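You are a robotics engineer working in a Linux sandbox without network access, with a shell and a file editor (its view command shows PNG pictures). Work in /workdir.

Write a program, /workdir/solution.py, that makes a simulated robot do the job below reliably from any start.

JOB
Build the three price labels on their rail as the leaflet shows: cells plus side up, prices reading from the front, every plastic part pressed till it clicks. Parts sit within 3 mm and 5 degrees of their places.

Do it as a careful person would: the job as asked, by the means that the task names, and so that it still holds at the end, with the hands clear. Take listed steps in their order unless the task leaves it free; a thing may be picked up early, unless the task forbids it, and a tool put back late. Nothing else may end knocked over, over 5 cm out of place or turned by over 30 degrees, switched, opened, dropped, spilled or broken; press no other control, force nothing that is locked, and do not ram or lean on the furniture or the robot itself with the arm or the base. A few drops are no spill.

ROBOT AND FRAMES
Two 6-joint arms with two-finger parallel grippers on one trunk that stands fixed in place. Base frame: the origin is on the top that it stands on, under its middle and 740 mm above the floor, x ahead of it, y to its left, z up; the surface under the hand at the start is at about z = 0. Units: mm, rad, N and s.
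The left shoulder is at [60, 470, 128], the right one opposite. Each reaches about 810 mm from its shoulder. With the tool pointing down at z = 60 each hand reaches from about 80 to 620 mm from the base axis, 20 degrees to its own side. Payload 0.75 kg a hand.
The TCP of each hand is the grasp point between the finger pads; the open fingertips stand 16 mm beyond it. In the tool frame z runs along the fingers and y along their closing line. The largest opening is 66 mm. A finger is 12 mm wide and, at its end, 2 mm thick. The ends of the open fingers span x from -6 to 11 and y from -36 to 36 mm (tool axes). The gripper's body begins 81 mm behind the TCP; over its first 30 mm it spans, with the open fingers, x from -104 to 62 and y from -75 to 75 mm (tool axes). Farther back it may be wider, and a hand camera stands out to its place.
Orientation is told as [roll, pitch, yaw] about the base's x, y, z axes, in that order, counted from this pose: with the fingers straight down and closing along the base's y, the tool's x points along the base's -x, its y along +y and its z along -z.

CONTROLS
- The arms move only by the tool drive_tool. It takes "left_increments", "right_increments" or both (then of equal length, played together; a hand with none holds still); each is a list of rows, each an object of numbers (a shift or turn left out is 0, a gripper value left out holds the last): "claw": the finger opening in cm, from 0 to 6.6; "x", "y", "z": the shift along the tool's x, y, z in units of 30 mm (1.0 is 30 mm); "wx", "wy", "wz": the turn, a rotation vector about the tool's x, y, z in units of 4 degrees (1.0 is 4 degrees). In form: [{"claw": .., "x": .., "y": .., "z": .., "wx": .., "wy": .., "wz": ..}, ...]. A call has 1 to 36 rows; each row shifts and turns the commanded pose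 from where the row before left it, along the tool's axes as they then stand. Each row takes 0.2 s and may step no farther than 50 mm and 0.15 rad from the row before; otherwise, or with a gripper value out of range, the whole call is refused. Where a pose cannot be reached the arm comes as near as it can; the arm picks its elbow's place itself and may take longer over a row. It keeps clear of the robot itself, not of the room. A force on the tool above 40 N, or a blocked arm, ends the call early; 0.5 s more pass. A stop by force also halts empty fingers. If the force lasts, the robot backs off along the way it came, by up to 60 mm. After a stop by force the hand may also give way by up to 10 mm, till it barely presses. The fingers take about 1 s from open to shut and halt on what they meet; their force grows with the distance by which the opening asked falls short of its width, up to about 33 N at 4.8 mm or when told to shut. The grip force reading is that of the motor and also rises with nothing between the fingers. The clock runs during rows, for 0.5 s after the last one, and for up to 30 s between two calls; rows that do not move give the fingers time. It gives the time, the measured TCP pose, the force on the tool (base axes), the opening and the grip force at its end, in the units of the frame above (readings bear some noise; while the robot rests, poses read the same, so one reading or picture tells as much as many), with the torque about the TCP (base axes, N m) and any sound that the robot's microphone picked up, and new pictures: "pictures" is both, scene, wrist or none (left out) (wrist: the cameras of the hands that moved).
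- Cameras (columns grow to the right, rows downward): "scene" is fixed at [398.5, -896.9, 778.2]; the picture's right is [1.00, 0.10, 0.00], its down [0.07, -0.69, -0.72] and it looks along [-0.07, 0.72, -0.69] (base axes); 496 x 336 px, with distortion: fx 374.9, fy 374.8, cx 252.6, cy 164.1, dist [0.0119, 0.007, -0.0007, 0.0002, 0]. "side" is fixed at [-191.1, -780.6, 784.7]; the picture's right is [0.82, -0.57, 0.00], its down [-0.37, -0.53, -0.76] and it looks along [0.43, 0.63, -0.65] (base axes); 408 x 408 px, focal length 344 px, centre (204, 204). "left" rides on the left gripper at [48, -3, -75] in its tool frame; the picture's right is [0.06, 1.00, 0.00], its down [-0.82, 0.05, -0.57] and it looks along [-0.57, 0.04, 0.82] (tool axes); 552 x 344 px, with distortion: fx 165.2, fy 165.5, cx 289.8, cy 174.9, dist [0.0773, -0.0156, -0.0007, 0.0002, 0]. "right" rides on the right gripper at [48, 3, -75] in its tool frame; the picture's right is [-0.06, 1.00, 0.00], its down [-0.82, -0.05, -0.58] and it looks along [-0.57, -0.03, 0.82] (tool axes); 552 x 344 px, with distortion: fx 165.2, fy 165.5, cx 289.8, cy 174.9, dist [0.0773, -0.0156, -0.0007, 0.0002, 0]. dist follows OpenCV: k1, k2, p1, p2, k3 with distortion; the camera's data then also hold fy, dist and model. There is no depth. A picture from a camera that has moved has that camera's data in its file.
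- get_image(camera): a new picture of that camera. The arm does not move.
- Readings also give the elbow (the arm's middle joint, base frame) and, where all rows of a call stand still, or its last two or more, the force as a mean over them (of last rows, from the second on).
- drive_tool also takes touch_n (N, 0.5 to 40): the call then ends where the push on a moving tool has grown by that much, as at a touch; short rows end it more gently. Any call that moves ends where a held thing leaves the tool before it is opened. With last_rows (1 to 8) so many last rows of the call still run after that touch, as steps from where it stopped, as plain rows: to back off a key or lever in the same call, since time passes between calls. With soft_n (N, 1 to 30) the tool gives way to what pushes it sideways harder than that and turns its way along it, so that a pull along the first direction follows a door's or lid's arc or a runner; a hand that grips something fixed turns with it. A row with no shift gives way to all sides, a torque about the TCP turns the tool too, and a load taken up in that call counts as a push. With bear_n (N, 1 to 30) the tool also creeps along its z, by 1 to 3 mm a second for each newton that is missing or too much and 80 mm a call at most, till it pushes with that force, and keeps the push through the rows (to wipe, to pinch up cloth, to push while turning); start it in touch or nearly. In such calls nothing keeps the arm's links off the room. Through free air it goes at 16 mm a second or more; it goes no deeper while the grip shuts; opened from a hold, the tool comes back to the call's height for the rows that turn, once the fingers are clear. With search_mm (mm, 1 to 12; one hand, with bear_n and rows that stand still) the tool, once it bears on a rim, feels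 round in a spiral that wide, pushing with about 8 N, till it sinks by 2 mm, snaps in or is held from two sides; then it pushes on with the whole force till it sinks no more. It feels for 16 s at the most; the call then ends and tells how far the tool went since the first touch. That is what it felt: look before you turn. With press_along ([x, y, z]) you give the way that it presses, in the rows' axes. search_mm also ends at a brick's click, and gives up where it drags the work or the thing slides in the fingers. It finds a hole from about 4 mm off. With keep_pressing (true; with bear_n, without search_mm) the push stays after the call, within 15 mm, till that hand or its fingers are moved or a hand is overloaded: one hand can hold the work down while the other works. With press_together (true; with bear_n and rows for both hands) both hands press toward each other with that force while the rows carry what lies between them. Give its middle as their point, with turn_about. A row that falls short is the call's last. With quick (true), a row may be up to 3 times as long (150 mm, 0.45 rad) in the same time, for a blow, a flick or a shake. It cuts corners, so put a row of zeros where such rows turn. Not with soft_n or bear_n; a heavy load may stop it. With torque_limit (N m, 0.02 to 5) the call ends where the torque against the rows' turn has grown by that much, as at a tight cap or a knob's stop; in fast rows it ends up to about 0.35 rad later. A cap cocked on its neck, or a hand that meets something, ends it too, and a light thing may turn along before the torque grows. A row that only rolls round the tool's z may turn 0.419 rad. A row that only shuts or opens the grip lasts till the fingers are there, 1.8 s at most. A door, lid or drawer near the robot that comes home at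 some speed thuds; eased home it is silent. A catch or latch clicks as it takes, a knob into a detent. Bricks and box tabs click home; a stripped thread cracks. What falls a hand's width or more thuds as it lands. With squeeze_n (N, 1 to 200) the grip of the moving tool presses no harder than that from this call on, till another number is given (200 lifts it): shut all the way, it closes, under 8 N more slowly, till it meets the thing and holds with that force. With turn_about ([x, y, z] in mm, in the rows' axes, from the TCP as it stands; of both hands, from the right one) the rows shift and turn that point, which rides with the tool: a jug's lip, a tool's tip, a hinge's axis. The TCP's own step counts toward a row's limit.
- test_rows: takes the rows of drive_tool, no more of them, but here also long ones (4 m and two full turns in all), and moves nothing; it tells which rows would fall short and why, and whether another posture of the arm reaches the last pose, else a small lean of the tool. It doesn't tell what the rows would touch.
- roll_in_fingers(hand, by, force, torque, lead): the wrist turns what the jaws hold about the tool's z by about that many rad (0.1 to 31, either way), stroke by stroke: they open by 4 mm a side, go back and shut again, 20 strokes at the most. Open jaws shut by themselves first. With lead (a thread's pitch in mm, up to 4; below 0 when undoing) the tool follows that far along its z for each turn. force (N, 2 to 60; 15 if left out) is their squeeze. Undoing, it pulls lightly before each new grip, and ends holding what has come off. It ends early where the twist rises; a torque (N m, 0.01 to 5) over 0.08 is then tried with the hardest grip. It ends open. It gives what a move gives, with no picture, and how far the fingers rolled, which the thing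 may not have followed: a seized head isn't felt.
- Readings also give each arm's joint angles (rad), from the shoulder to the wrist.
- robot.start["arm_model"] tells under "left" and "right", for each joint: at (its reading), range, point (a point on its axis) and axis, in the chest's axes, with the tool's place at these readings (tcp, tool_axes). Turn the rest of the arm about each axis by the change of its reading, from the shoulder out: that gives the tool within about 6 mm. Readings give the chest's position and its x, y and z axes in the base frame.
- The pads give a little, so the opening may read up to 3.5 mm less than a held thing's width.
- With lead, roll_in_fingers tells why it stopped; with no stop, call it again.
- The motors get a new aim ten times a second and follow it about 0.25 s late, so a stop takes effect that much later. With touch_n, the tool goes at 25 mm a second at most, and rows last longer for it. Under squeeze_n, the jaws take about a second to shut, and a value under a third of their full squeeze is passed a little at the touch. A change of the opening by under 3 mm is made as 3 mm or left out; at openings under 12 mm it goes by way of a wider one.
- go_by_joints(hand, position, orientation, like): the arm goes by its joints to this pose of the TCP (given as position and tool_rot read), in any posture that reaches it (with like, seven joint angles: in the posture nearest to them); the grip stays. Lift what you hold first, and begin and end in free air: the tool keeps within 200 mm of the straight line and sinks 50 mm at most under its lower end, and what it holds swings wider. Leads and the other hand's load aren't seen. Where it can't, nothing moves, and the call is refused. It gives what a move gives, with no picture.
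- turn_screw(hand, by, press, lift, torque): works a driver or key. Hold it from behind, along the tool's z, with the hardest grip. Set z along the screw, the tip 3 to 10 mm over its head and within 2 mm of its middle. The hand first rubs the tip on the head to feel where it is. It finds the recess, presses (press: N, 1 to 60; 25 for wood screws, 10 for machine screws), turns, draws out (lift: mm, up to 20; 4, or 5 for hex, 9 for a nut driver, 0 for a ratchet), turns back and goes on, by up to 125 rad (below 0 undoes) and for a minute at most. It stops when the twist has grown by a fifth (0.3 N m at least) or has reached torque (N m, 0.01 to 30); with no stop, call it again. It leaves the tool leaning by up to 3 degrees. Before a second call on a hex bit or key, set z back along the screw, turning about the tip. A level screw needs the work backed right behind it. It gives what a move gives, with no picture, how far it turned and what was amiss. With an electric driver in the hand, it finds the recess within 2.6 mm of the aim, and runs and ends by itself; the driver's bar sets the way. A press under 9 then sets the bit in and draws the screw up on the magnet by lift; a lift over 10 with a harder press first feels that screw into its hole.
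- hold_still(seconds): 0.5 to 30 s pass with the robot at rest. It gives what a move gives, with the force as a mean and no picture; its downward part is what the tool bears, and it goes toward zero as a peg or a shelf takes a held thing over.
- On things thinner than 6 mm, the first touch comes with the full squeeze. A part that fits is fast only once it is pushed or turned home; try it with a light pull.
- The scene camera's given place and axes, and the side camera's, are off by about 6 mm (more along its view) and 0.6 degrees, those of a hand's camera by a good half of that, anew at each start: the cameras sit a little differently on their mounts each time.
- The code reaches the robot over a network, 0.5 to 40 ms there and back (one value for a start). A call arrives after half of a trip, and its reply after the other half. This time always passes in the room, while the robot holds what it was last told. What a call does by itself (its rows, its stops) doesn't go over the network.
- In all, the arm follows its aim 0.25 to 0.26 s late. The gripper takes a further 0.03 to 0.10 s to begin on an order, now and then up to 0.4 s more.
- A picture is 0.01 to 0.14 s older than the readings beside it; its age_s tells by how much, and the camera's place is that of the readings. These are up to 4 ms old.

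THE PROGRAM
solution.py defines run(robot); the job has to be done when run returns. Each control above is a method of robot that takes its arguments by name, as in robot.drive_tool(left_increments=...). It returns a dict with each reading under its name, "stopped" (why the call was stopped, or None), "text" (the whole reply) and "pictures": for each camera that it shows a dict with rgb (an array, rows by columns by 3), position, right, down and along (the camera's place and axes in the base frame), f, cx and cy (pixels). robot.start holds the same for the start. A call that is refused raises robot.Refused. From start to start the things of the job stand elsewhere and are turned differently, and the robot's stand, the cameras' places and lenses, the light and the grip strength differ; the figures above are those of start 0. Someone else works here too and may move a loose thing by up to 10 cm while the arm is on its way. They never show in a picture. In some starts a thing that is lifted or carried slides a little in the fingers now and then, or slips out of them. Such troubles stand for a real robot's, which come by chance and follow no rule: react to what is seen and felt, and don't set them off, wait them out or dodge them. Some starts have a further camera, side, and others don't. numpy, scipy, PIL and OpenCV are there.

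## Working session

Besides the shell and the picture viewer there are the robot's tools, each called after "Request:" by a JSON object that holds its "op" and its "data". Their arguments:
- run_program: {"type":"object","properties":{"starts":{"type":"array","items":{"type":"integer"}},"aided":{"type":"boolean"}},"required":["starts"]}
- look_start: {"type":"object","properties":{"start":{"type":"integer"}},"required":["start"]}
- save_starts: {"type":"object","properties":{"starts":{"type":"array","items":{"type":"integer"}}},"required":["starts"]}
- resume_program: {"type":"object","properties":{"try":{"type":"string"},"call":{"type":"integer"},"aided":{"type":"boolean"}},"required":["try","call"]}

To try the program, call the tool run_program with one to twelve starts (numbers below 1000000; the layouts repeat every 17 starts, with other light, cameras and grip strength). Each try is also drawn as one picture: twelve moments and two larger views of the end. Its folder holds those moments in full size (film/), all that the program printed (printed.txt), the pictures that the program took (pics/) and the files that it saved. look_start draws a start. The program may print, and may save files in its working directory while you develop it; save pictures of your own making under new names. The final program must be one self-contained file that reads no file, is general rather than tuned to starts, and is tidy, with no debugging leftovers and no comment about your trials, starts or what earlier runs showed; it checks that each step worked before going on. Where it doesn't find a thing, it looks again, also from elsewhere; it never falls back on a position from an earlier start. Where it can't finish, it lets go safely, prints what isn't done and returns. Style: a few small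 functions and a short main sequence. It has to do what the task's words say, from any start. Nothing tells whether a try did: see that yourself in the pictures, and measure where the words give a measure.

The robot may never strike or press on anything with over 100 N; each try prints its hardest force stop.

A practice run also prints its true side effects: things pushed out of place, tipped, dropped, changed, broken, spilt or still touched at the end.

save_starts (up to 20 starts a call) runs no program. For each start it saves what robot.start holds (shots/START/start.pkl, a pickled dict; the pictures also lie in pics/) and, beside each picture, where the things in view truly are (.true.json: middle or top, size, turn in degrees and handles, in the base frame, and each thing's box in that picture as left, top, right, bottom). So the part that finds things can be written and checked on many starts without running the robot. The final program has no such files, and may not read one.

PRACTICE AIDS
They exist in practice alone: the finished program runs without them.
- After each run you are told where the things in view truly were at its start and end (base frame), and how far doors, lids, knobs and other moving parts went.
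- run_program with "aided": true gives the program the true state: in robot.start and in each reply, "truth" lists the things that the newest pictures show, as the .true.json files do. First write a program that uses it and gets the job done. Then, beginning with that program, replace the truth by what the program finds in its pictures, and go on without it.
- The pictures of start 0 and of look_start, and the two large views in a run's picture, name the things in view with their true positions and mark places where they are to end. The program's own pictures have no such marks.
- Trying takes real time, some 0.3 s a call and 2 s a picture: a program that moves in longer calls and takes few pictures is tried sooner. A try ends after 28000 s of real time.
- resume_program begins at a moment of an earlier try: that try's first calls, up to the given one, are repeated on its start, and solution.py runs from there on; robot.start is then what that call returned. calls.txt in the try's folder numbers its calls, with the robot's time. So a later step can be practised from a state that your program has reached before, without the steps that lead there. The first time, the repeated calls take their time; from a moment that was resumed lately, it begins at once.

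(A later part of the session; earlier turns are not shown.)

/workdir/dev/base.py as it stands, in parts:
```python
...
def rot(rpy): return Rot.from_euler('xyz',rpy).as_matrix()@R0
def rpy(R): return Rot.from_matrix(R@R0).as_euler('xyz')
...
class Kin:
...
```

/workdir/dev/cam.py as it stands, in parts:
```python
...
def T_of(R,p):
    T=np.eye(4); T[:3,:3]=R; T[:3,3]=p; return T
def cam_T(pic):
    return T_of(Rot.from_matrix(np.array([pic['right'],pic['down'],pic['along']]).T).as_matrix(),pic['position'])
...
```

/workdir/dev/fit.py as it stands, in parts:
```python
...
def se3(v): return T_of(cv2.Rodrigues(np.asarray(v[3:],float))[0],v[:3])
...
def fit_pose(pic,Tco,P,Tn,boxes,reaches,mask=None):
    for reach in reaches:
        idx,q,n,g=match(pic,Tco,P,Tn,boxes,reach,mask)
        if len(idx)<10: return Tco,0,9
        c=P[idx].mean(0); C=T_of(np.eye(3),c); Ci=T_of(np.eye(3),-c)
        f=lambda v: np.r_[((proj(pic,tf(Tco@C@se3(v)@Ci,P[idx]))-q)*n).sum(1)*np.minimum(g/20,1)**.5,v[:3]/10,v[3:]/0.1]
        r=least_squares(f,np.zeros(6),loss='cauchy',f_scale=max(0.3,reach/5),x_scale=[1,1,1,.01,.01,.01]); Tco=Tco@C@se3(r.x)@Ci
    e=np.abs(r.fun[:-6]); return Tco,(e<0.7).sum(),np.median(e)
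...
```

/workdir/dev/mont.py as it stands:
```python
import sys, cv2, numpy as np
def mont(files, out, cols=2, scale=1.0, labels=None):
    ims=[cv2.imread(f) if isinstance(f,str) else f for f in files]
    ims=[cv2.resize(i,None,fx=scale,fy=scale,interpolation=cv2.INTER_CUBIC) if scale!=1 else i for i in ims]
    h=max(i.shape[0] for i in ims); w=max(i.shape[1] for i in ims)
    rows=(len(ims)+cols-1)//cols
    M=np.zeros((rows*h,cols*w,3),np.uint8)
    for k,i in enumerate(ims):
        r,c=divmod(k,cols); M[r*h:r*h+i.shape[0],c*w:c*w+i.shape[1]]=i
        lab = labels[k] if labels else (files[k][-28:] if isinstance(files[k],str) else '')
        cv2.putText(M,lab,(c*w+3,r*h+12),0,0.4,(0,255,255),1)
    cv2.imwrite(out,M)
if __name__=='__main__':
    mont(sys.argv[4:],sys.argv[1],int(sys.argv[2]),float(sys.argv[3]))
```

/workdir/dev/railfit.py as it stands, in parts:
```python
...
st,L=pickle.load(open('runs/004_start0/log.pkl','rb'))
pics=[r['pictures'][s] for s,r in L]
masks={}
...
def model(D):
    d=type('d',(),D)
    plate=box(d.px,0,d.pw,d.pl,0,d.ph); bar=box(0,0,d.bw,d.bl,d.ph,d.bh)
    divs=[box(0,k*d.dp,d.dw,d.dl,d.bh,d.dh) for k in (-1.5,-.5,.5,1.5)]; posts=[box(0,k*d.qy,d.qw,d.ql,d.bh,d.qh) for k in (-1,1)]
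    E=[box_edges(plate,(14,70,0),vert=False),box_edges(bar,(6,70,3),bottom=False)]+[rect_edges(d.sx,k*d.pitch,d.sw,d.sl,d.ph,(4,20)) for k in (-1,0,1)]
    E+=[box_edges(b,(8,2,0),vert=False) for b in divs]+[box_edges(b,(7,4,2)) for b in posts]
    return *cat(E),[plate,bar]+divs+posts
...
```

View /workdir/v/a.png

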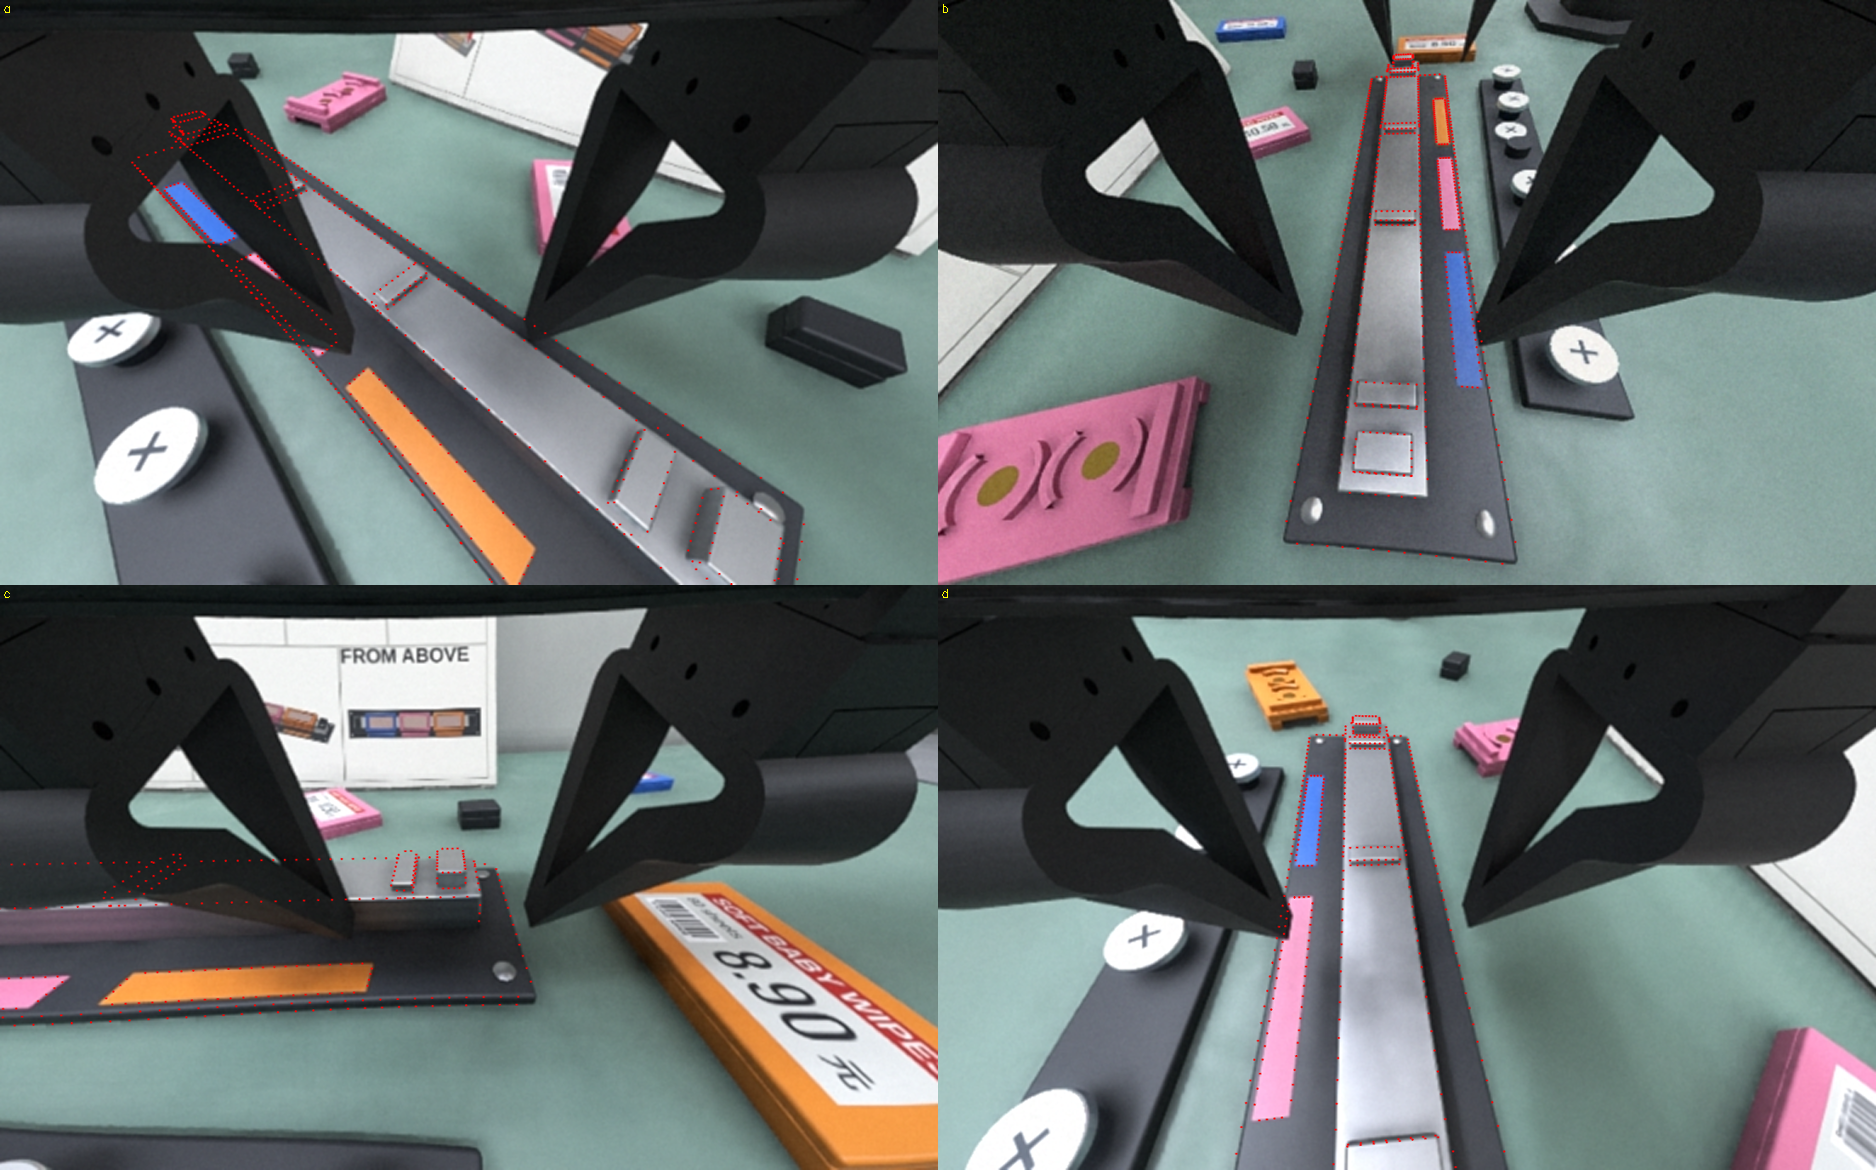

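```bash
cd /workdir
cat > dev/arm2.py <<'E'
import numpy as np, cv2, pickle
from base import *
from cam import *
np.set_printoptions(precision=3,suppress=True,linewidth=200)
class Arm2:
    def __init__(s,robot,side,log=None):
        s.robot=robot; s.side=side; s.r=robot.start; s.K=Kin(robot.start['arm_model'][side]); s.cmd=s.pose(); s.log=log if log is not None else []
    def pose(s): return T_of(rot(s.r[s.side+'_tool_rot']),s.r[s.side+'_position'])
    def qr(s): return np.delete(s.r[s.side+'_joint angles'],2)
    def ik(s,T,q=None): return s.K.ik(T[:3,3],T[:3,:3],s.qr() if q is None else q)
    def q(s): return s.ik(s.pose())[0]
    def fk(s,q): p,R,_=s.K.fk(q); return T_of(R,p)
    def sync(s,T):
        s.r=s.robot.go_by_joints(hand=s.side,position=T[:3,3].tolist(),orientation=rpy(T[:3,:3]).tolist()); s.cmd=T
    def drive(s,poses,claw=None,still=0,**kw):
        rows=[]
        for T in poses:
            D=np.linalg.inv(s.cmd)@T; w=np.degrees(Rot.from_matrix(D[:3,:3]).as_rotvec())/4; d=D[:3,3]/30
            rows.append({k:float(v) for k,v in zip(('x','y','z','wx','wy','wz'),np.r_[d,w])}); s.cmd=T
        rows+=[{'x':0.} for _ in range(still)]
        if claw is not None: rows[0]['claw']=claw/10
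        for i in range(0,len(rows),36):
            k=dict(kw)
            if i+36<len(rows): k.pop('pictures',None)
            s.r=s.robot.drive_tool(**{s.side+'_increments':rows[i:i+36]},**k)
            if s.r['stopped']: print('STOP',s.r['stopped']); s.cmd=s.pose(); break
        s.log.append((s.side,s.cmd,s.r))
        return s.r
    def line(s,T,step=30,astep=0.12):
        rv=Rot.from_matrix(s.cmd[:3,:3].T@T[:3,:3]).as_rotvec(); d=T[:3,3]-s.cmd[:3,3]
        n=int(max(1,np.ceil(np.linalg.norm(d)/step),np.ceil(np.linalg.norm(rv)/astep)))
        return [T_of(s.cmd[:3,:3]@cv2.Rodrigues(rv*k/n)[0],s.cmd[:3,3]+d*k/n) for k in range(1,n+1)]
    def go(s,T,step=30,**kw): return s.drive(s.line(T,step),**kw)
    def goq(s,q,**kw):
        q0=s.ik(s.cmd)[0]; n=1
        while True:
            P=[s.fk(q0+(q-q0)*k/n) for k in range(n+1)]
            if all(np.linalg.norm(a[:3,3]-b[:3,3])<35 and Rot.from_matrix(a[:3,:3].T@b[:3,:3]).magnitude()<0.13 for a,b in zip(P,P[1:])): break
            n+=1
        return s.drive(P[1:],**kw)
def PT(p,o): return T_of(rot(o),p)
E
cat > solution.py <<'E'
import sys,os
sys.path.insert(0,'/workdir/dev')
from arm2 import *
def run(robot):
    LOG=[]
    R=Arm2(robot,'right',LOG); L=Arm2(robot,'left',LOG)
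    L.sync(PT([300,300,250],[0,0,0]))
    R.sync(PT([330,-150,100],[0,0,1.0]))
    print(R.r['text'])
    q0=R.ik(R.cmd)[0]
    seq=list(np.arange(0,0.03,0.002))+list(np.arange(0.03,-0.03,-0.002))+list(np.arange(-0.03,0.03,0.002))
    for i,a in enumerate(seq):
        R.goq(q0+a,pictures='wrist' if i%3==0 else 'none')
    for k in range(3):
        R.drive([],still=5)
    pickle.dump((robot.start,LOG),open('log.pkl','wb'))
E
```

```text
(no output)
```

Request:
{"op": "run_program", "data": {"starts": [0]}}

```text
start 0: the program ran to its end; ended at 62 s after 80 calls; force stops 0; side effects: none; picture: runs/005_start0/film.png
truly, at the start (base frame, mm): coin cell middle [250.0, 18.0, 19.0], turned -94.0 degrees; coin cell middle [247.0, -38.0, 19.0], turned -69.0 degrees; coin cell middle [243.0, -94.0, 19.0], turned -69.0 degrees; coin cell middle [240.0, -150.0, 19.0], turned -44.0 degrees; coin cell middle [236.0, -206.0, 19.0], turned -44.0 degrees; coin cell middle [233.0, -262.0, 19.0], turned -19.0 degrees; blue label back middle [129.0, 102.0, 9.0], turned -127.0 degrees; blue price display middle [547.0, -460.0, 6.0], turned -169.0 degrees; pink label back middle [452.0, 68.0, 9.0], turned 15.0 degrees; pink price display middle [462.0, -181.0, 6.0], turned -144.0 degrees; orange label back middle [259.0, 148.0, 9.0], turned 112.0 degrees; orange price display middle [293.0, -373.0, 6.0], turned 179.0 degrees; black end cap middle [433.0, 222.0, 9.0], turned 145.0 degrees; black end cap middle [438.0, -302.0, 9.0], turned -175.0 degrees; cell holder middle [241.0, -122.0, 8.0], turned -94.0 degrees; price rail leaflet middle [630.0, -122.0, 133.0], turned -90.0 degrees
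truly, at the end (base frame, mm): coin cell middle [250.0, 18.0, 19.0], turned -94.0 degrees; coin cell middle [247.0, -38.0, 19.0], turned -69.0 degrees; coin cell middle [243.0, -94.0, 19.0], turned -69.0 degrees; coin cell middle [240.0, -150.0, 19.0], turned -44.0 degrees; coin cell middle [236.0, -206.0, 19.0], turned -44.0 degrees; coin cell middle [233.0, -262.0, 19.0], turned -19.0 degrees; blue label back middle [129.0, 102.0, 9.0], turned -127.0 degrees; blue price display middle [547.0, -460.0, 6.0], turned -169.0 degrees; pink label back middle [452.0, 68.0, 9.0], turned 15.0 degrees; pink price display middle [462.0, -181.0, 6.0], turned -144.0 degrees; orange label back middle [259.0, 148.0, 9.0], turned 112.0 degrees; orange price display middle [293.0, -373.0, 6.0], turned 179.0 degrees; black end cap middle [433.0, 222.0, 9.0], turned 145.0 degrees; black end cap middle [438.0, -302.0, 9.0], turned -175.0 degrees; cell holder middle [241.0, -122.0, 8.0], turned -94.0 degrees; green banded wipes roll middle [390.0, 435.0, 51.0], turned -90.0 degrees
time_s: 2.9
left_position: [300.1, 298.0, 244.5]
left_tool_rot: [0.012, 0.019, 0.0]
left_force: [3.5, -1.8, 3.1]
left_torque: [-0.02, 0.03, 0.05]
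left_grip_width: 65.9
left_gripper_force: 0.0
left_joint angles: [0.621, -0.195, 0.0, 1.731, 0.002, 1.627, 0.621]
left_elbow: [60.0, 470.0, 434.0]
right_position: [327.2, -148.6, 92.4]
right_tool_rot: [0.005, 0.017, 0.997]
right_force: [2.0, 3.7, 0.3]
right_torque: [0.01, 0.03, -0.08]
right_grip_width: 65.9
right_gripper_force: 0.3
right_joint angles: [0.876, 0.283, 0.0, 1.653, 0.003, 1.223, -0.124]
right_elbow: [149.8, -361.9, 399.0]
chest position: [0.3, 0.1, 127.9]
chest axes: [[1.0, 0.0, 0.0], [0.0, 1.0, 0.0], [0.0, 0.0, 1.0]]
```

```bash
cd /workdir; cat > dev/plot.py <<'E'
import cv2, numpy as np
COL=[(200,0,0),(0,0,220),(0,150,0),(0,140,220),(160,0,160),(120,120,0)]
def plot(series,title='',w=420,h=260,line=True):
    im=np.full((h,w,3),255,np.uint8)
    X=np.concatenate([np.asarray(s[0],float) for s in series]);Y=np.concatenate([np.asarray(s[1],float) for s in series])
    x0,x1,y0,y1=X.min(),X.max()+1e-9,Y.min(),Y.max()+1e-9
    f=lambda x,y:(int(45+(x-x0)/(x1-x0)*(w-55)),int(h-22-(y-y0)/(y1-y0)*(h-42)))
    for t in np.linspace(0,1,5):
        x=x0+t*(x1-x0);y=y0+t*(y1-y0)
        cv2.line(im,f(x,y0),f(x,y1),(225,)*3);cv2.line(im,f(x0,y),f(x1,y),(225,)*3)
        cv2.putText(im,'%.3g'%x,(f(x,y0)[0]-15,h-6),0,0.35,(0,0,0));cv2.putText(im,'%.3g'%y,(0,f(x0,y)[1]+3),0,0.35,(0,0,0))
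    for k,(x,y) in enumerate(series):
        p=[f(a,b) for a,b in zip(x,y)]
        for a in p: cv2.circle(im,a,2,COL[k%6],-1)
        if line:
            for a,b in zip(p,p[1:]): cv2.line(im,a,b,COL[k%6],1,cv2.LINE_AA)
    cv2.putText(im,title,(50,13),0,0.45,(0,0,0)); return im
def sheet(ims,out,cols=3):
    while len(ims)%cols: ims.append(np.full_like(ims[0],255))
    cv2.imwrite(out,np.vstack([np.hstack(ims[i:i+cols]) for i in range(0,len(ims),cols)]))
E
cat > dev/a5.py <<'E'
import sys; sys.path.insert(0,'/workdir/dev')
from arm2 import *
from plot import *
import railfit as rf
from fit import *
D,Ts=pickle.load(open('dev/Ts2.pkl','rb')); D['dw']=24
P,Tn,B=rf.model(D)
st,LOG=pickle.load(open(sys.argv[1]+'/log.pkl','rb'))
K=Kin(st['arm_model']['right'])
qc=[];qm=[];qv=[];qq=[];F=[];iv=[]
W=cam_T(rf.pics[10])@Ts[10]
for i,(side,cmd,r) in enumerate(LOG):
    q0=np.delete(r['right_joint angles'],2); qq.append(q0)
    qc.append(K.ik(cmd[:3,3],cmd[:3,:3],q0)[0]); T=T_of(rot(r['right_tool_rot']),r['right_position']); qm.append(K.ik(T[:3,3],T[:3,:3],q0)[0])
    F.append(K.fk(q0)[2].T@np.r_[np.array(r['right_force'])/1000,r['right_torque']])
    if r['pictures']:
        pic=r['pictures']['right']; C=cam_T(pic)
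        Tco,n,e=fit_pose(pic,np.linalg.inv(C)@W,P,Tn,B,(8,5,3,2,2),rf.masks['right'])
        Tt=W@np.linalg.inv(Tco)@np.linalg.inv(C)@T; qv.append(K.ik(Tt[:3,3],Tt[:3,:3],q0)[0]); iv.append(i)
qc,qm,qv,F=map(np.array,(qc,qm,qv,F))
ims=[plot([(1e3*(qc[:,j]-qc[0,j]),1e3*(qm[:,j]-qc[:,j]))],f'j{j} meas-cmd vs cmd mrad') for j in range(6)]
ims+=[plot([(1e3*(qc[:,j]-qm[:,j]),F[:,j])],f'j{j} torque vs cmd-meas') for j in range(6)]
ims+=[plot([(1e3*(qm[iv,j]-qc[0,j]),1e3*(qv[:,j]-qm[iv,j]))],f'j{j} vis-meas vs meas') for j in range(6)]
sheet(ims,'v/a.png',3)
E
python3 dev/a5.py runs/005_start0
```

```text
(no output)
```

View /workdir/v/a.png

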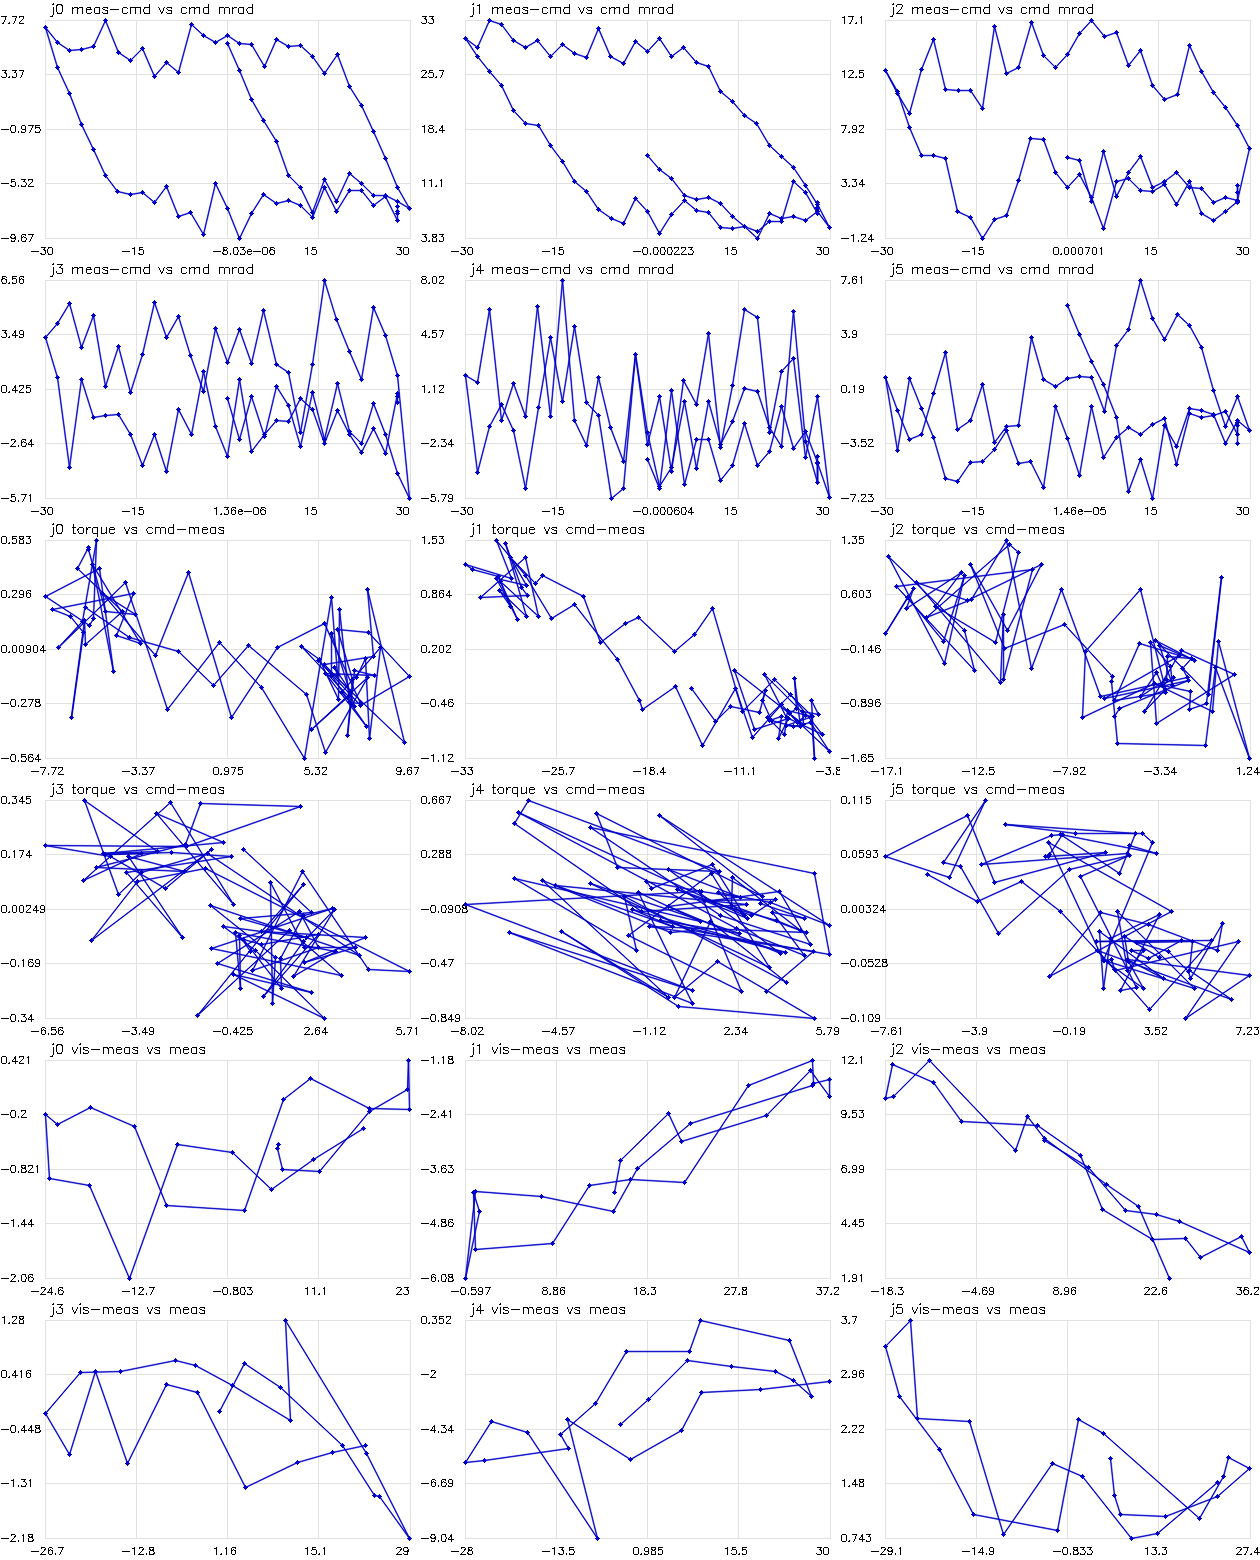

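```bash
cd /workdir; cat > solution.py <<'E'
import sys,os
sys.path.insert(0,'/workdir/dev')
from arm2 import *
def run(robot):
    LOG=[]
    R=Arm2(robot,'right',LOG); L=Arm2(robot,'left',LOG)
    L.sync(PT([300,300,250],[0,0,0]))
    T0=PT([330,-150,100],[0,0,1.57]); R.sync(T0)
    def pr(tag): print(tag,R.r['time_s'],(R.pose()[:3,3]-R.cmd[:3,3]).round(1),R.r['right_tool_rot'],R.r['right_joint angles'],R.r['right_force'])
    for k in range(6): R.drive([],still=1); pr('still1')
    for k in range(6): R.drive([],still=5); pr('still5')
    for k in range(4): R.r=robot.hold_still(seconds=1); pr('hold')
    for k in range(6): R.go(PT([330,-150,100+0.05*(k%2)],[0,0,1.57])); pr('tiny')
    for k in range(8):
        R.go(PT([330,-150,130],[0,0,1.57])); R.go(T0,step=10); pr('down10')
    for k in range(8):
        R.go(PT([330,-150,130],[0,0,1.57])); R.go(T0,step=3,still=2); pr('down3')
    for z in range(130,60,-5):
        R.go(PT([330,-150,z],[0,0,1.57]),pictures='wrist'); pr('z')
    for y in range(-300,0,20):
        R.go(PT([330,y,80],[0,0,1.57]),pictures='wrist')
    for x in range(240,430,20):
        R.go(PT([x,-180,80],[0,0,1.57]),pictures='wrist')
    pickle.dump((robot.start,LOG),open('log.pkl','wb'))
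E
```

```text
(no output)
```

Request:
{"op": "run_program", "data": {"starts": [0]}}

```text
start 0: the program ran to its end; ended at 102 s after 95 calls; force stops 0; side effects: none; picture: runs/006_start0/film.png
truly, at the start (base frame, mm): coin cell middle [250.0, 18.0, 19.0], turned -94.0 degrees; coin cell middle [247.0, -38.0, 19.0], turned -69.0 degrees; coin cell middle [243.0, -94.0, 19.0], turned -69.0 degrees; coin cell middle [240.0, -150.0, 19.0], turned -44.0 degrees; coin cell middle [236.0, -206.0, 19.0], turned -44.0 degrees; coin cell middle [233.0, -262.0, 19.0], turned -19.0 degrees; blue label back middle [129.0, 102.0, 9.0], turned -127.0 degrees; blue price display middle [547.0, -460.0, 6.0], turned -169.0 degrees; pink label back middle [452.0, 68.0, 9.0], turned 15.0 degrees; pink price display middle [462.0, -181.0, 6.0], turned -144.0 degrees; orange label back middle [259.0, 148.0, 9.0], turned 112.0 degrees; orange price display middle [293.0, -373.0, 6.0], turned 179.0 degrees; black end cap middle [433.0, 222.0, 9.0], turned 145.0 degrees; black end cap middle [438.0, -302.0, 9.0], turned -175.0 degrees; cell holder middle [241.0, -122.0, 8.0], turned -94.0 degrees; price rail leaflet middle [630.0, -122.0, 133.0], turned -90.0 degrees
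truly, at the end (base frame, mm): coin cell middle [250.0, 18.0, 19.0], turned -94.0 degrees; coin cell middle [247.0, -38.0, 19.0], turned -69.0 degrees; coin cell middle [243.0, -94.0, 19.0], turned -69.0 degrees; coin cell middle [240.0, -150.0, 19.0], turned -44.0 degrees; coin cell middle [236.0, -206.0, 19.0], turned -44.0 degrees; coin cell middle [233.0, -262.0, 19.0], turned -19.0 degrees; blue label back middle [129.0, 102.0, 9.0], turned -127.0 degrees; blue price display middle [547.0, -460.0, 6.0], turned -169.0 degrees; pink label back middle [452.0, 68.0, 9.0], turned 15.0 degrees; pink price display middle [462.0, -181.0, 6.0], turned -144.0 degrees; orange label back middle [259.0, 148.0, 9.0], turned 112.0 degrees; orange price display middle [293.0, -373.0, 6.0], turned 179.0 degrees; black end cap middle [433.0, 222.0, 9.0], turned 145.0 degrees; black end cap middle [438.0, -302.0, 9.0], turned -175.0 degrees; cell holder middle [241.0, -122.0, 8.0], turned -94.0 degrees; price rail leaflet middle [630.0, -122.0, 133.0], turned -90.0 degrees
 0.0, 2.5]
down3 45.5 [-1.3 -0.3 -2.6] [0.009, 0.005, 1.571] [0.871, 0.272, 0.0, 1.651, 0.002, 1.227, -0.702] [0.5, 1.5, 2.4]
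down3 49.1 [-0.5  0.4 -3.3] [0.009, 0.005, 1.571] [0.871, 0.276, 0.0, 1.648, 0.002, 1.227, -0.702] [-0.2, 0.8, 1.9]
down3 52.8 [-1.1 -0.5 -3.1] [0.009, 0.005, 1.571] [0.871, 0.274, 0.0, 1.651, 0.002, 1.227, -0.702] [-0.3, 1.1, 2.8]
down3 56.4 [-1.  -0.6 -2.9] [0.009, 0.005, 1.569] [0.869, 0.272, 0.0, 1.651, 0.002, 1.227, -0.702] [-0.7, 1.9, 2.2]
down3 60.1 [-1.1 -0.9 -2.6] [0.008, 0.005, 1.569] [0.869, 0.272, 0.0, 1.653, 0.002, 1.227, -0.702] [-0.3, 0.8, 2.2]
down3 63.7 [-0.4  0.  -2.4] [0.008, 0.005, 1.569] [0.869, 0.276, 0.0, 1.648, 0.002, 1.229, -0.702] [1.4, 0.8, 2.2]
down3 67.3 [-0.5 -0.2 -2.7] [0.009, 0.005, 1.569] [0.869, 0.274, 0.0, 1.649, 0.002, 1.229, -0.702] [1.5, 1.2, 2.0]
down3 71.0 [-0.5 -0.3 -2.3] [0.008, 0.005, 1.569] [0.869, 0.274, 0.0, 1.648, 0.002, 1.229, -0.702] [0.0, 0.8, 2.4]
z 71.8 [ -3.6  -4.1 -16.9] [0.032, 0.033, 1.571] [0.869, 0.264, 0.0, 1.609, 0.002, 1.314, -0.702] [-0.2, -0.1, -3.5]
z 72.5 [ -2.4  -2.2 -10.6] [0.024, 0.025, 1.57] [0.869, 0.264, 0.0, 1.606, 0.002, 1.307, -0.702] [1.7, 3.0, -0.5]
z 73.3 [-0.3 -0.1 -5.7] [0.016, 0.014, 1.569] [0.869, 0.264, 0.0, 1.606, 0.002, 1.292, -0.702] [2.0, 2.1, 1.6]
z 74.0 [-0.6 -0.2 -4.5] [0.012, 0.011, 1.569] [0.869, 0.264, 0.0, 1.618, 0.002, 1.274, -0.702] [0.8, 1.5, 1.9]
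z 74.7 [-0.5 -0.2 -2.9] [0.009, 0.005, 1.569] [0.869, 0.264, 0.0, 1.63, 0.002, 1.258, -0.702] [0.8, 1.3, 1.5]
z 75.5 [-0.8 -0.4 -2.4] [0.009, 0.005, 1.569] [0.869, 0.267, 0.0, 1.641, 0.002, 1.244, -0.702] [-0.2, 0.5, 2.0]
z 76.3 [-0.5 -0.2 -2.1] [0.009, 0.005, 1.569] [0.869, 0.274, 0.0, 1.648, 0.002, 1.23, -0.702] [0.8, 1.0, 2.4]
z 77.0 [-1.  -1.2 -2.4] [0.009, 0.005, 1.569] [0.869, 0.278, 0.0, 1.662, 0.002, 1.213, -0.702] [0.4, 0.0, 2.3]
z 77.7 [-0.5 -0.4 -2. ] [0.009, 0.005, 1.569] [0.869, 0.284, 0.0, 1.667, 0.002, 1.199, -0.702] [0.6, -0.1, 1.9]
z 78.5 [-0.7 -0.9 -1.8] [0.009, 0.005, 1.569] [0.869, 0.29, 0.0, 1.677, 0.002, 1.185, -0.702] [-0.3, 0.5, 2.5]
z 79.2 [-1.1 -0.8 -3. ] [0.007, 0.005, 1.569] [0.869, 0.297, 0.0, 1.689, 0.002, 1.166, -0.702] [-0.2, -0.4, 1.7]
z 79.9 [-0.3 -0.3 -2.1] [0.009, 0.005, 1.569] [0.869, 0.305, 0.0, 1.689, 0.002, 1.155, -0.702] [0.9, 0.8, 2.8]
z 80.7 [-0.5 -0.9 -2.7] [0.009, 0.005, 1.569] [0.869, 0.311, 0.0, 1.702, 0.002, 1.138, -0.702] [1.1, 1.3, 2.6]
z 81.4 [-0.6 -0.5 -1.6] [0.009, 0.005, 1.569] [0.869, 0.318, 0.0, 1.707, 0.002, 1.127, -0.702] [0.3, 0.4, 2.0]
```

```bash
cd /workdir; head -32 runs/006_start0/printed.txt; cat > dev/a6.py <<'E'
import sys; sys.path.insert(0,'/workdir/dev')
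from arm2 import *
from plot import *
import railfit as rf
from fit import *
D,Ts=pickle.load(open('dev/Ts2.pkl','rb')); D['dw']=24
P,Tn,B=rf.model(D)
st,LOG=pickle.load(open(sys.argv[1]+'/log.pkl','rb'))
W=cam_T(rf.pics[10])@Ts[10]; W0=se3([329,-106,0,0,0,-0.01])
o=[]
for i,(side,cmd,r) in enumerate(LOG):
    if r['pictures']:
        T=T_of(rot(r['right_tool_rot']),r['right_position'])
        pic=r['pictures']['right']; C=cam_T(pic)
        Tco,n,e=fit_pose(pic,np.linalg.inv(C)@W,P,Tn,B,(8,5,3,2,2),rf.masks['right']); W=C@Tco
        Tt=W0@np.linalg.inv(Tco)@np.linalg.inv(C)@T
        o.append(np.r_[T[:3,3],Tt[:3,3]-T[:3,3],np.degrees(Rot.from_matrix(Tt[:3,:3]@T[:3,:3].T).as_rotvec()),n,e])
o=np.array(o); ims=[]
for sl,ax in ((slice(0,14),2),(slice(14,29),1),(slice(29,39),0)):
    ims+=[plot([(o[sl,ax],o[sl,3+k]) for k in range(3)],'pos err xyz (b,r,g) vs '+'xyz'[ax]),plot([(o[sl,ax],o[sl,6+k]) for k in range(3)],'rot err deg'),plot([(o[sl,ax],o[sl,10])],'res')]
sheet(ims,'v/a.png',3)
E
python3 dev/a6.py runs/006_start0
```

```text
still1 4.1 [-2.8  1.  -6.7] [0.014, 0.014, 1.573] [0.876, 0.283, 0.0, 1.651, 0.002, 1.227, -0.696] [-0.4, 1.7, 0.1]
still1 4.8 [-2.8  0.9 -6.7] [0.014, 0.014, 1.573] [0.876, 0.283, 0.0, 1.651, 0.002, 1.227, -0.698] [1.2, 2.9, 1.0]
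still1 5.5 [-2.8  0.8 -6.8] [0.014, 0.014, 1.573] [0.876, 0.283, 0.0, 1.651, 0.002, 1.227, -0.698] [1.5, 2.1, 1.1]
still1 6.2 [-2.9  0.6 -7.1] [0.014, 0.014, 1.573] [0.876, 0.283, 0.0, 1.651, 0.002, 1.227, -0.698] [1.0, 2.1, 1.3]
still1 6.9 [-2.9  0.5 -7.1] [0.014, 0.014, 1.573] [0.874, 0.283, 0.0, 1.651, 0.002, 1.227, -0.698] [1.6, 2.4, 0.6]
still1 7.7 [-2.9  0.4 -7.2] [0.014, 0.014, 1.573] [0.874, 0.283, 0.0, 1.651, 0.002, 1.227, -0.698] [1.3, 2.0, 0.5]
still5 9.2 [-2.9  0.2 -7.3] [0.014, 0.014, 1.573] [0.874, 0.283, 0.0, 1.653, 0.002, 1.227, -0.698] [0.4, 1.8, 1.1]
still5 10.7 [-2.9  0.1 -7.4] [0.014, 0.014, 1.571] [0.874, 0.283, 0.0, 1.653, 0.002, 1.227, -0.698] [0.5, 2.1, 1.1]
still5 12.2 [-2.8  0.  -7.3] [0.016, 0.016, 1.571] [0.874, 0.283, 0.0, 1.653, 0.002, 1.227, -0.698] [1.6, 1.3, 0.5]
still5 13.7 [-2.8 -0.1 -7.4] [0.016, 0.016, 1.571] [0.874, 0.283, 0.0, 1.653, 0.002, 1.227, -0.698] [1.4, 1.4, 0.5]
still5 15.2 [-2.8 -0.2 -7.4] [0.016, 0.016, 1.571] [0.874, 0.283, 0.0, 1.653, 0.002, 1.227, -0.698] [1.1, 1.8, 1.1]
still5 16.8 [-2.7 -0.4 -7.5] [0.016, 0.016, 1.571] [0.874, 0.283, 0.0, 1.655, 0.002, 1.227, -0.698] [-0.3, 1.0, 1.0]
hold 18.3 [-2.7 -0.5 -7.6] [0.016, 0.016, 1.571] [0.873, 0.283, 0.0, 1.655, 0.002, 1.227, -0.698] [1.7, 1.0, 0.6]
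hold 19.8 [-2.7 -0.6 -7.5] [0.016, 0.016, 1.571] [0.873, 0.283, 0.0, 1.655, 0.002, 1.227, -0.698] [0.5, 1.4, -0.9]
hold 21.3 [-2.7 -0.7 -7.5] [0.016, 0.016, 1.571] [0.873, 0.283, 0.0, 1.655, 0.002, 1.227, -0.698] [-0.2, 0.2, 0.2]
hold 22.8 [-2.7 -0.7 -7.6] [0.016, 0.016, 1.571] [0.873, 0.283, 0.0, 1.655, 0.002, 1.227, -0.698] [0.8, 0.9, 0.7]
tiny 23.5 [-2.6 -0.8 -7.6] [0.016, 0.016, 1.571] [0.873, 0.283, 0.0, 1.655, 0.002, 1.227, -0.7] [0.3, 1.3, -0.7]
tiny 24.3 [-2.6 -0.8 -7.6] [0.016, 0.016, 1.571] [0.873, 0.283, 0.0, 1.655, 0.002, 1.227, -0.7] [0.0, 0.5, 0.9]
tiny 25.0 [-2.6 -0.8 -7.6] [0.016, 0.016, 1.571] [0.873, 0.283, 0.0, 1.655, 0.002, 1.227, -0.7] [-0.1, 0.8, 1.1]
tiny 25.7 [-2.6 -0.9 -7.6] [0.016, 0.016, 1.571] [0.873, 0.283, 0.0, 1.655, 0.002, 1.227, -0.7] [-0.8, 1.4, 0.3]
tiny 26.4 [-2.6 -0.9 -7.6] [0.016, 0.016, 1.571] [0.873, 0.283, 0.0, 1.655, 0.002, 1.227, -0.7] [0.0, -0.1, 0.5]
tiny 27.1 [-2.6 -0.9 -7.8] [0.016, 0.016, 1.571] [0.873, 0.283, 0.0, 1.655, 0.002, 1.227, -0.7] [0.6, 1.1, 0.0]
down10 29.0 [-2.6 -0.8 -2.7] [0.007, 0.005, 1.569] [0.873, 0.269, 0.0, 1.658, 0.002, 1.225, -0.7] [0.2, 0.2, 1.7]
down10 30.8 [-1.7  0.2 -2.3] [0.009, 0.005, 1.569] [0.873, 0.272, 0.0, 1.651, 0.002, 1.229, -0.7] [0.5, 1.3, 2.1]
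down10 32.6 [-2.3 -0.9 -2.7] [0.007, 0.005, 1.569] [0.873, 0.269, 0.0, 1.658, 0.002, 1.225, -0.7] [0.4, 0.2, 1.8]
down10 34.5 [-2.2 -0.8 -2.2] [0.007, 0.005, 1.571] [0.871, 0.269, 0.0, 1.656, 0.002, 1.227, -0.702] [0.2, 1.2, 1.7]
down10 36.3 [-1.5 -0.2 -2.3] [0.009, 0.005, 1.571] [0.871, 0.272, 0.0, 1.651, 0.002, 1.229, -0.702] [0.6, 1.0, 2.5]
down10 38.2 [-1.2  0.  -3. ] [0.009, 0.006, 1.571] [0.871, 0.274, 0.0, 1.649, 0.002, 1.227, -0.702] [0.1, 1.2, 1.6]
down10 40.0 [-0.8  0.3 -2.6] [0.009, 0.005, 1.571] [0.871, 0.274, 0.0, 1.648, 0.002, 1.229, -0.702] [1.1, 1.1, 2.4]
down10 41.9 [-1.2 -0.1 -2.5] [0.009, 0.005, 1.571] [0.871, 0.274, 0.0, 1.651, 0.002, 1.227, -0.702] [0.5, 0.0, 2.5]
down3 45.5 [-1.3 -0.3 -2.6] [0.009, 0.005, 1.571] [0.871, 0.272, 0.0, 1.651, 0.002, 1.227, -0.702] [0.5, 1.5, 2.4]
down3 49.1 [-0.5  0.4 -3.3] [0.009, 0.005, 1.571] [0.871, 0.276, 0.0, 1.648, 0.002, 1.227, -0.702] [-0.2, 0.8, 1.9]
```

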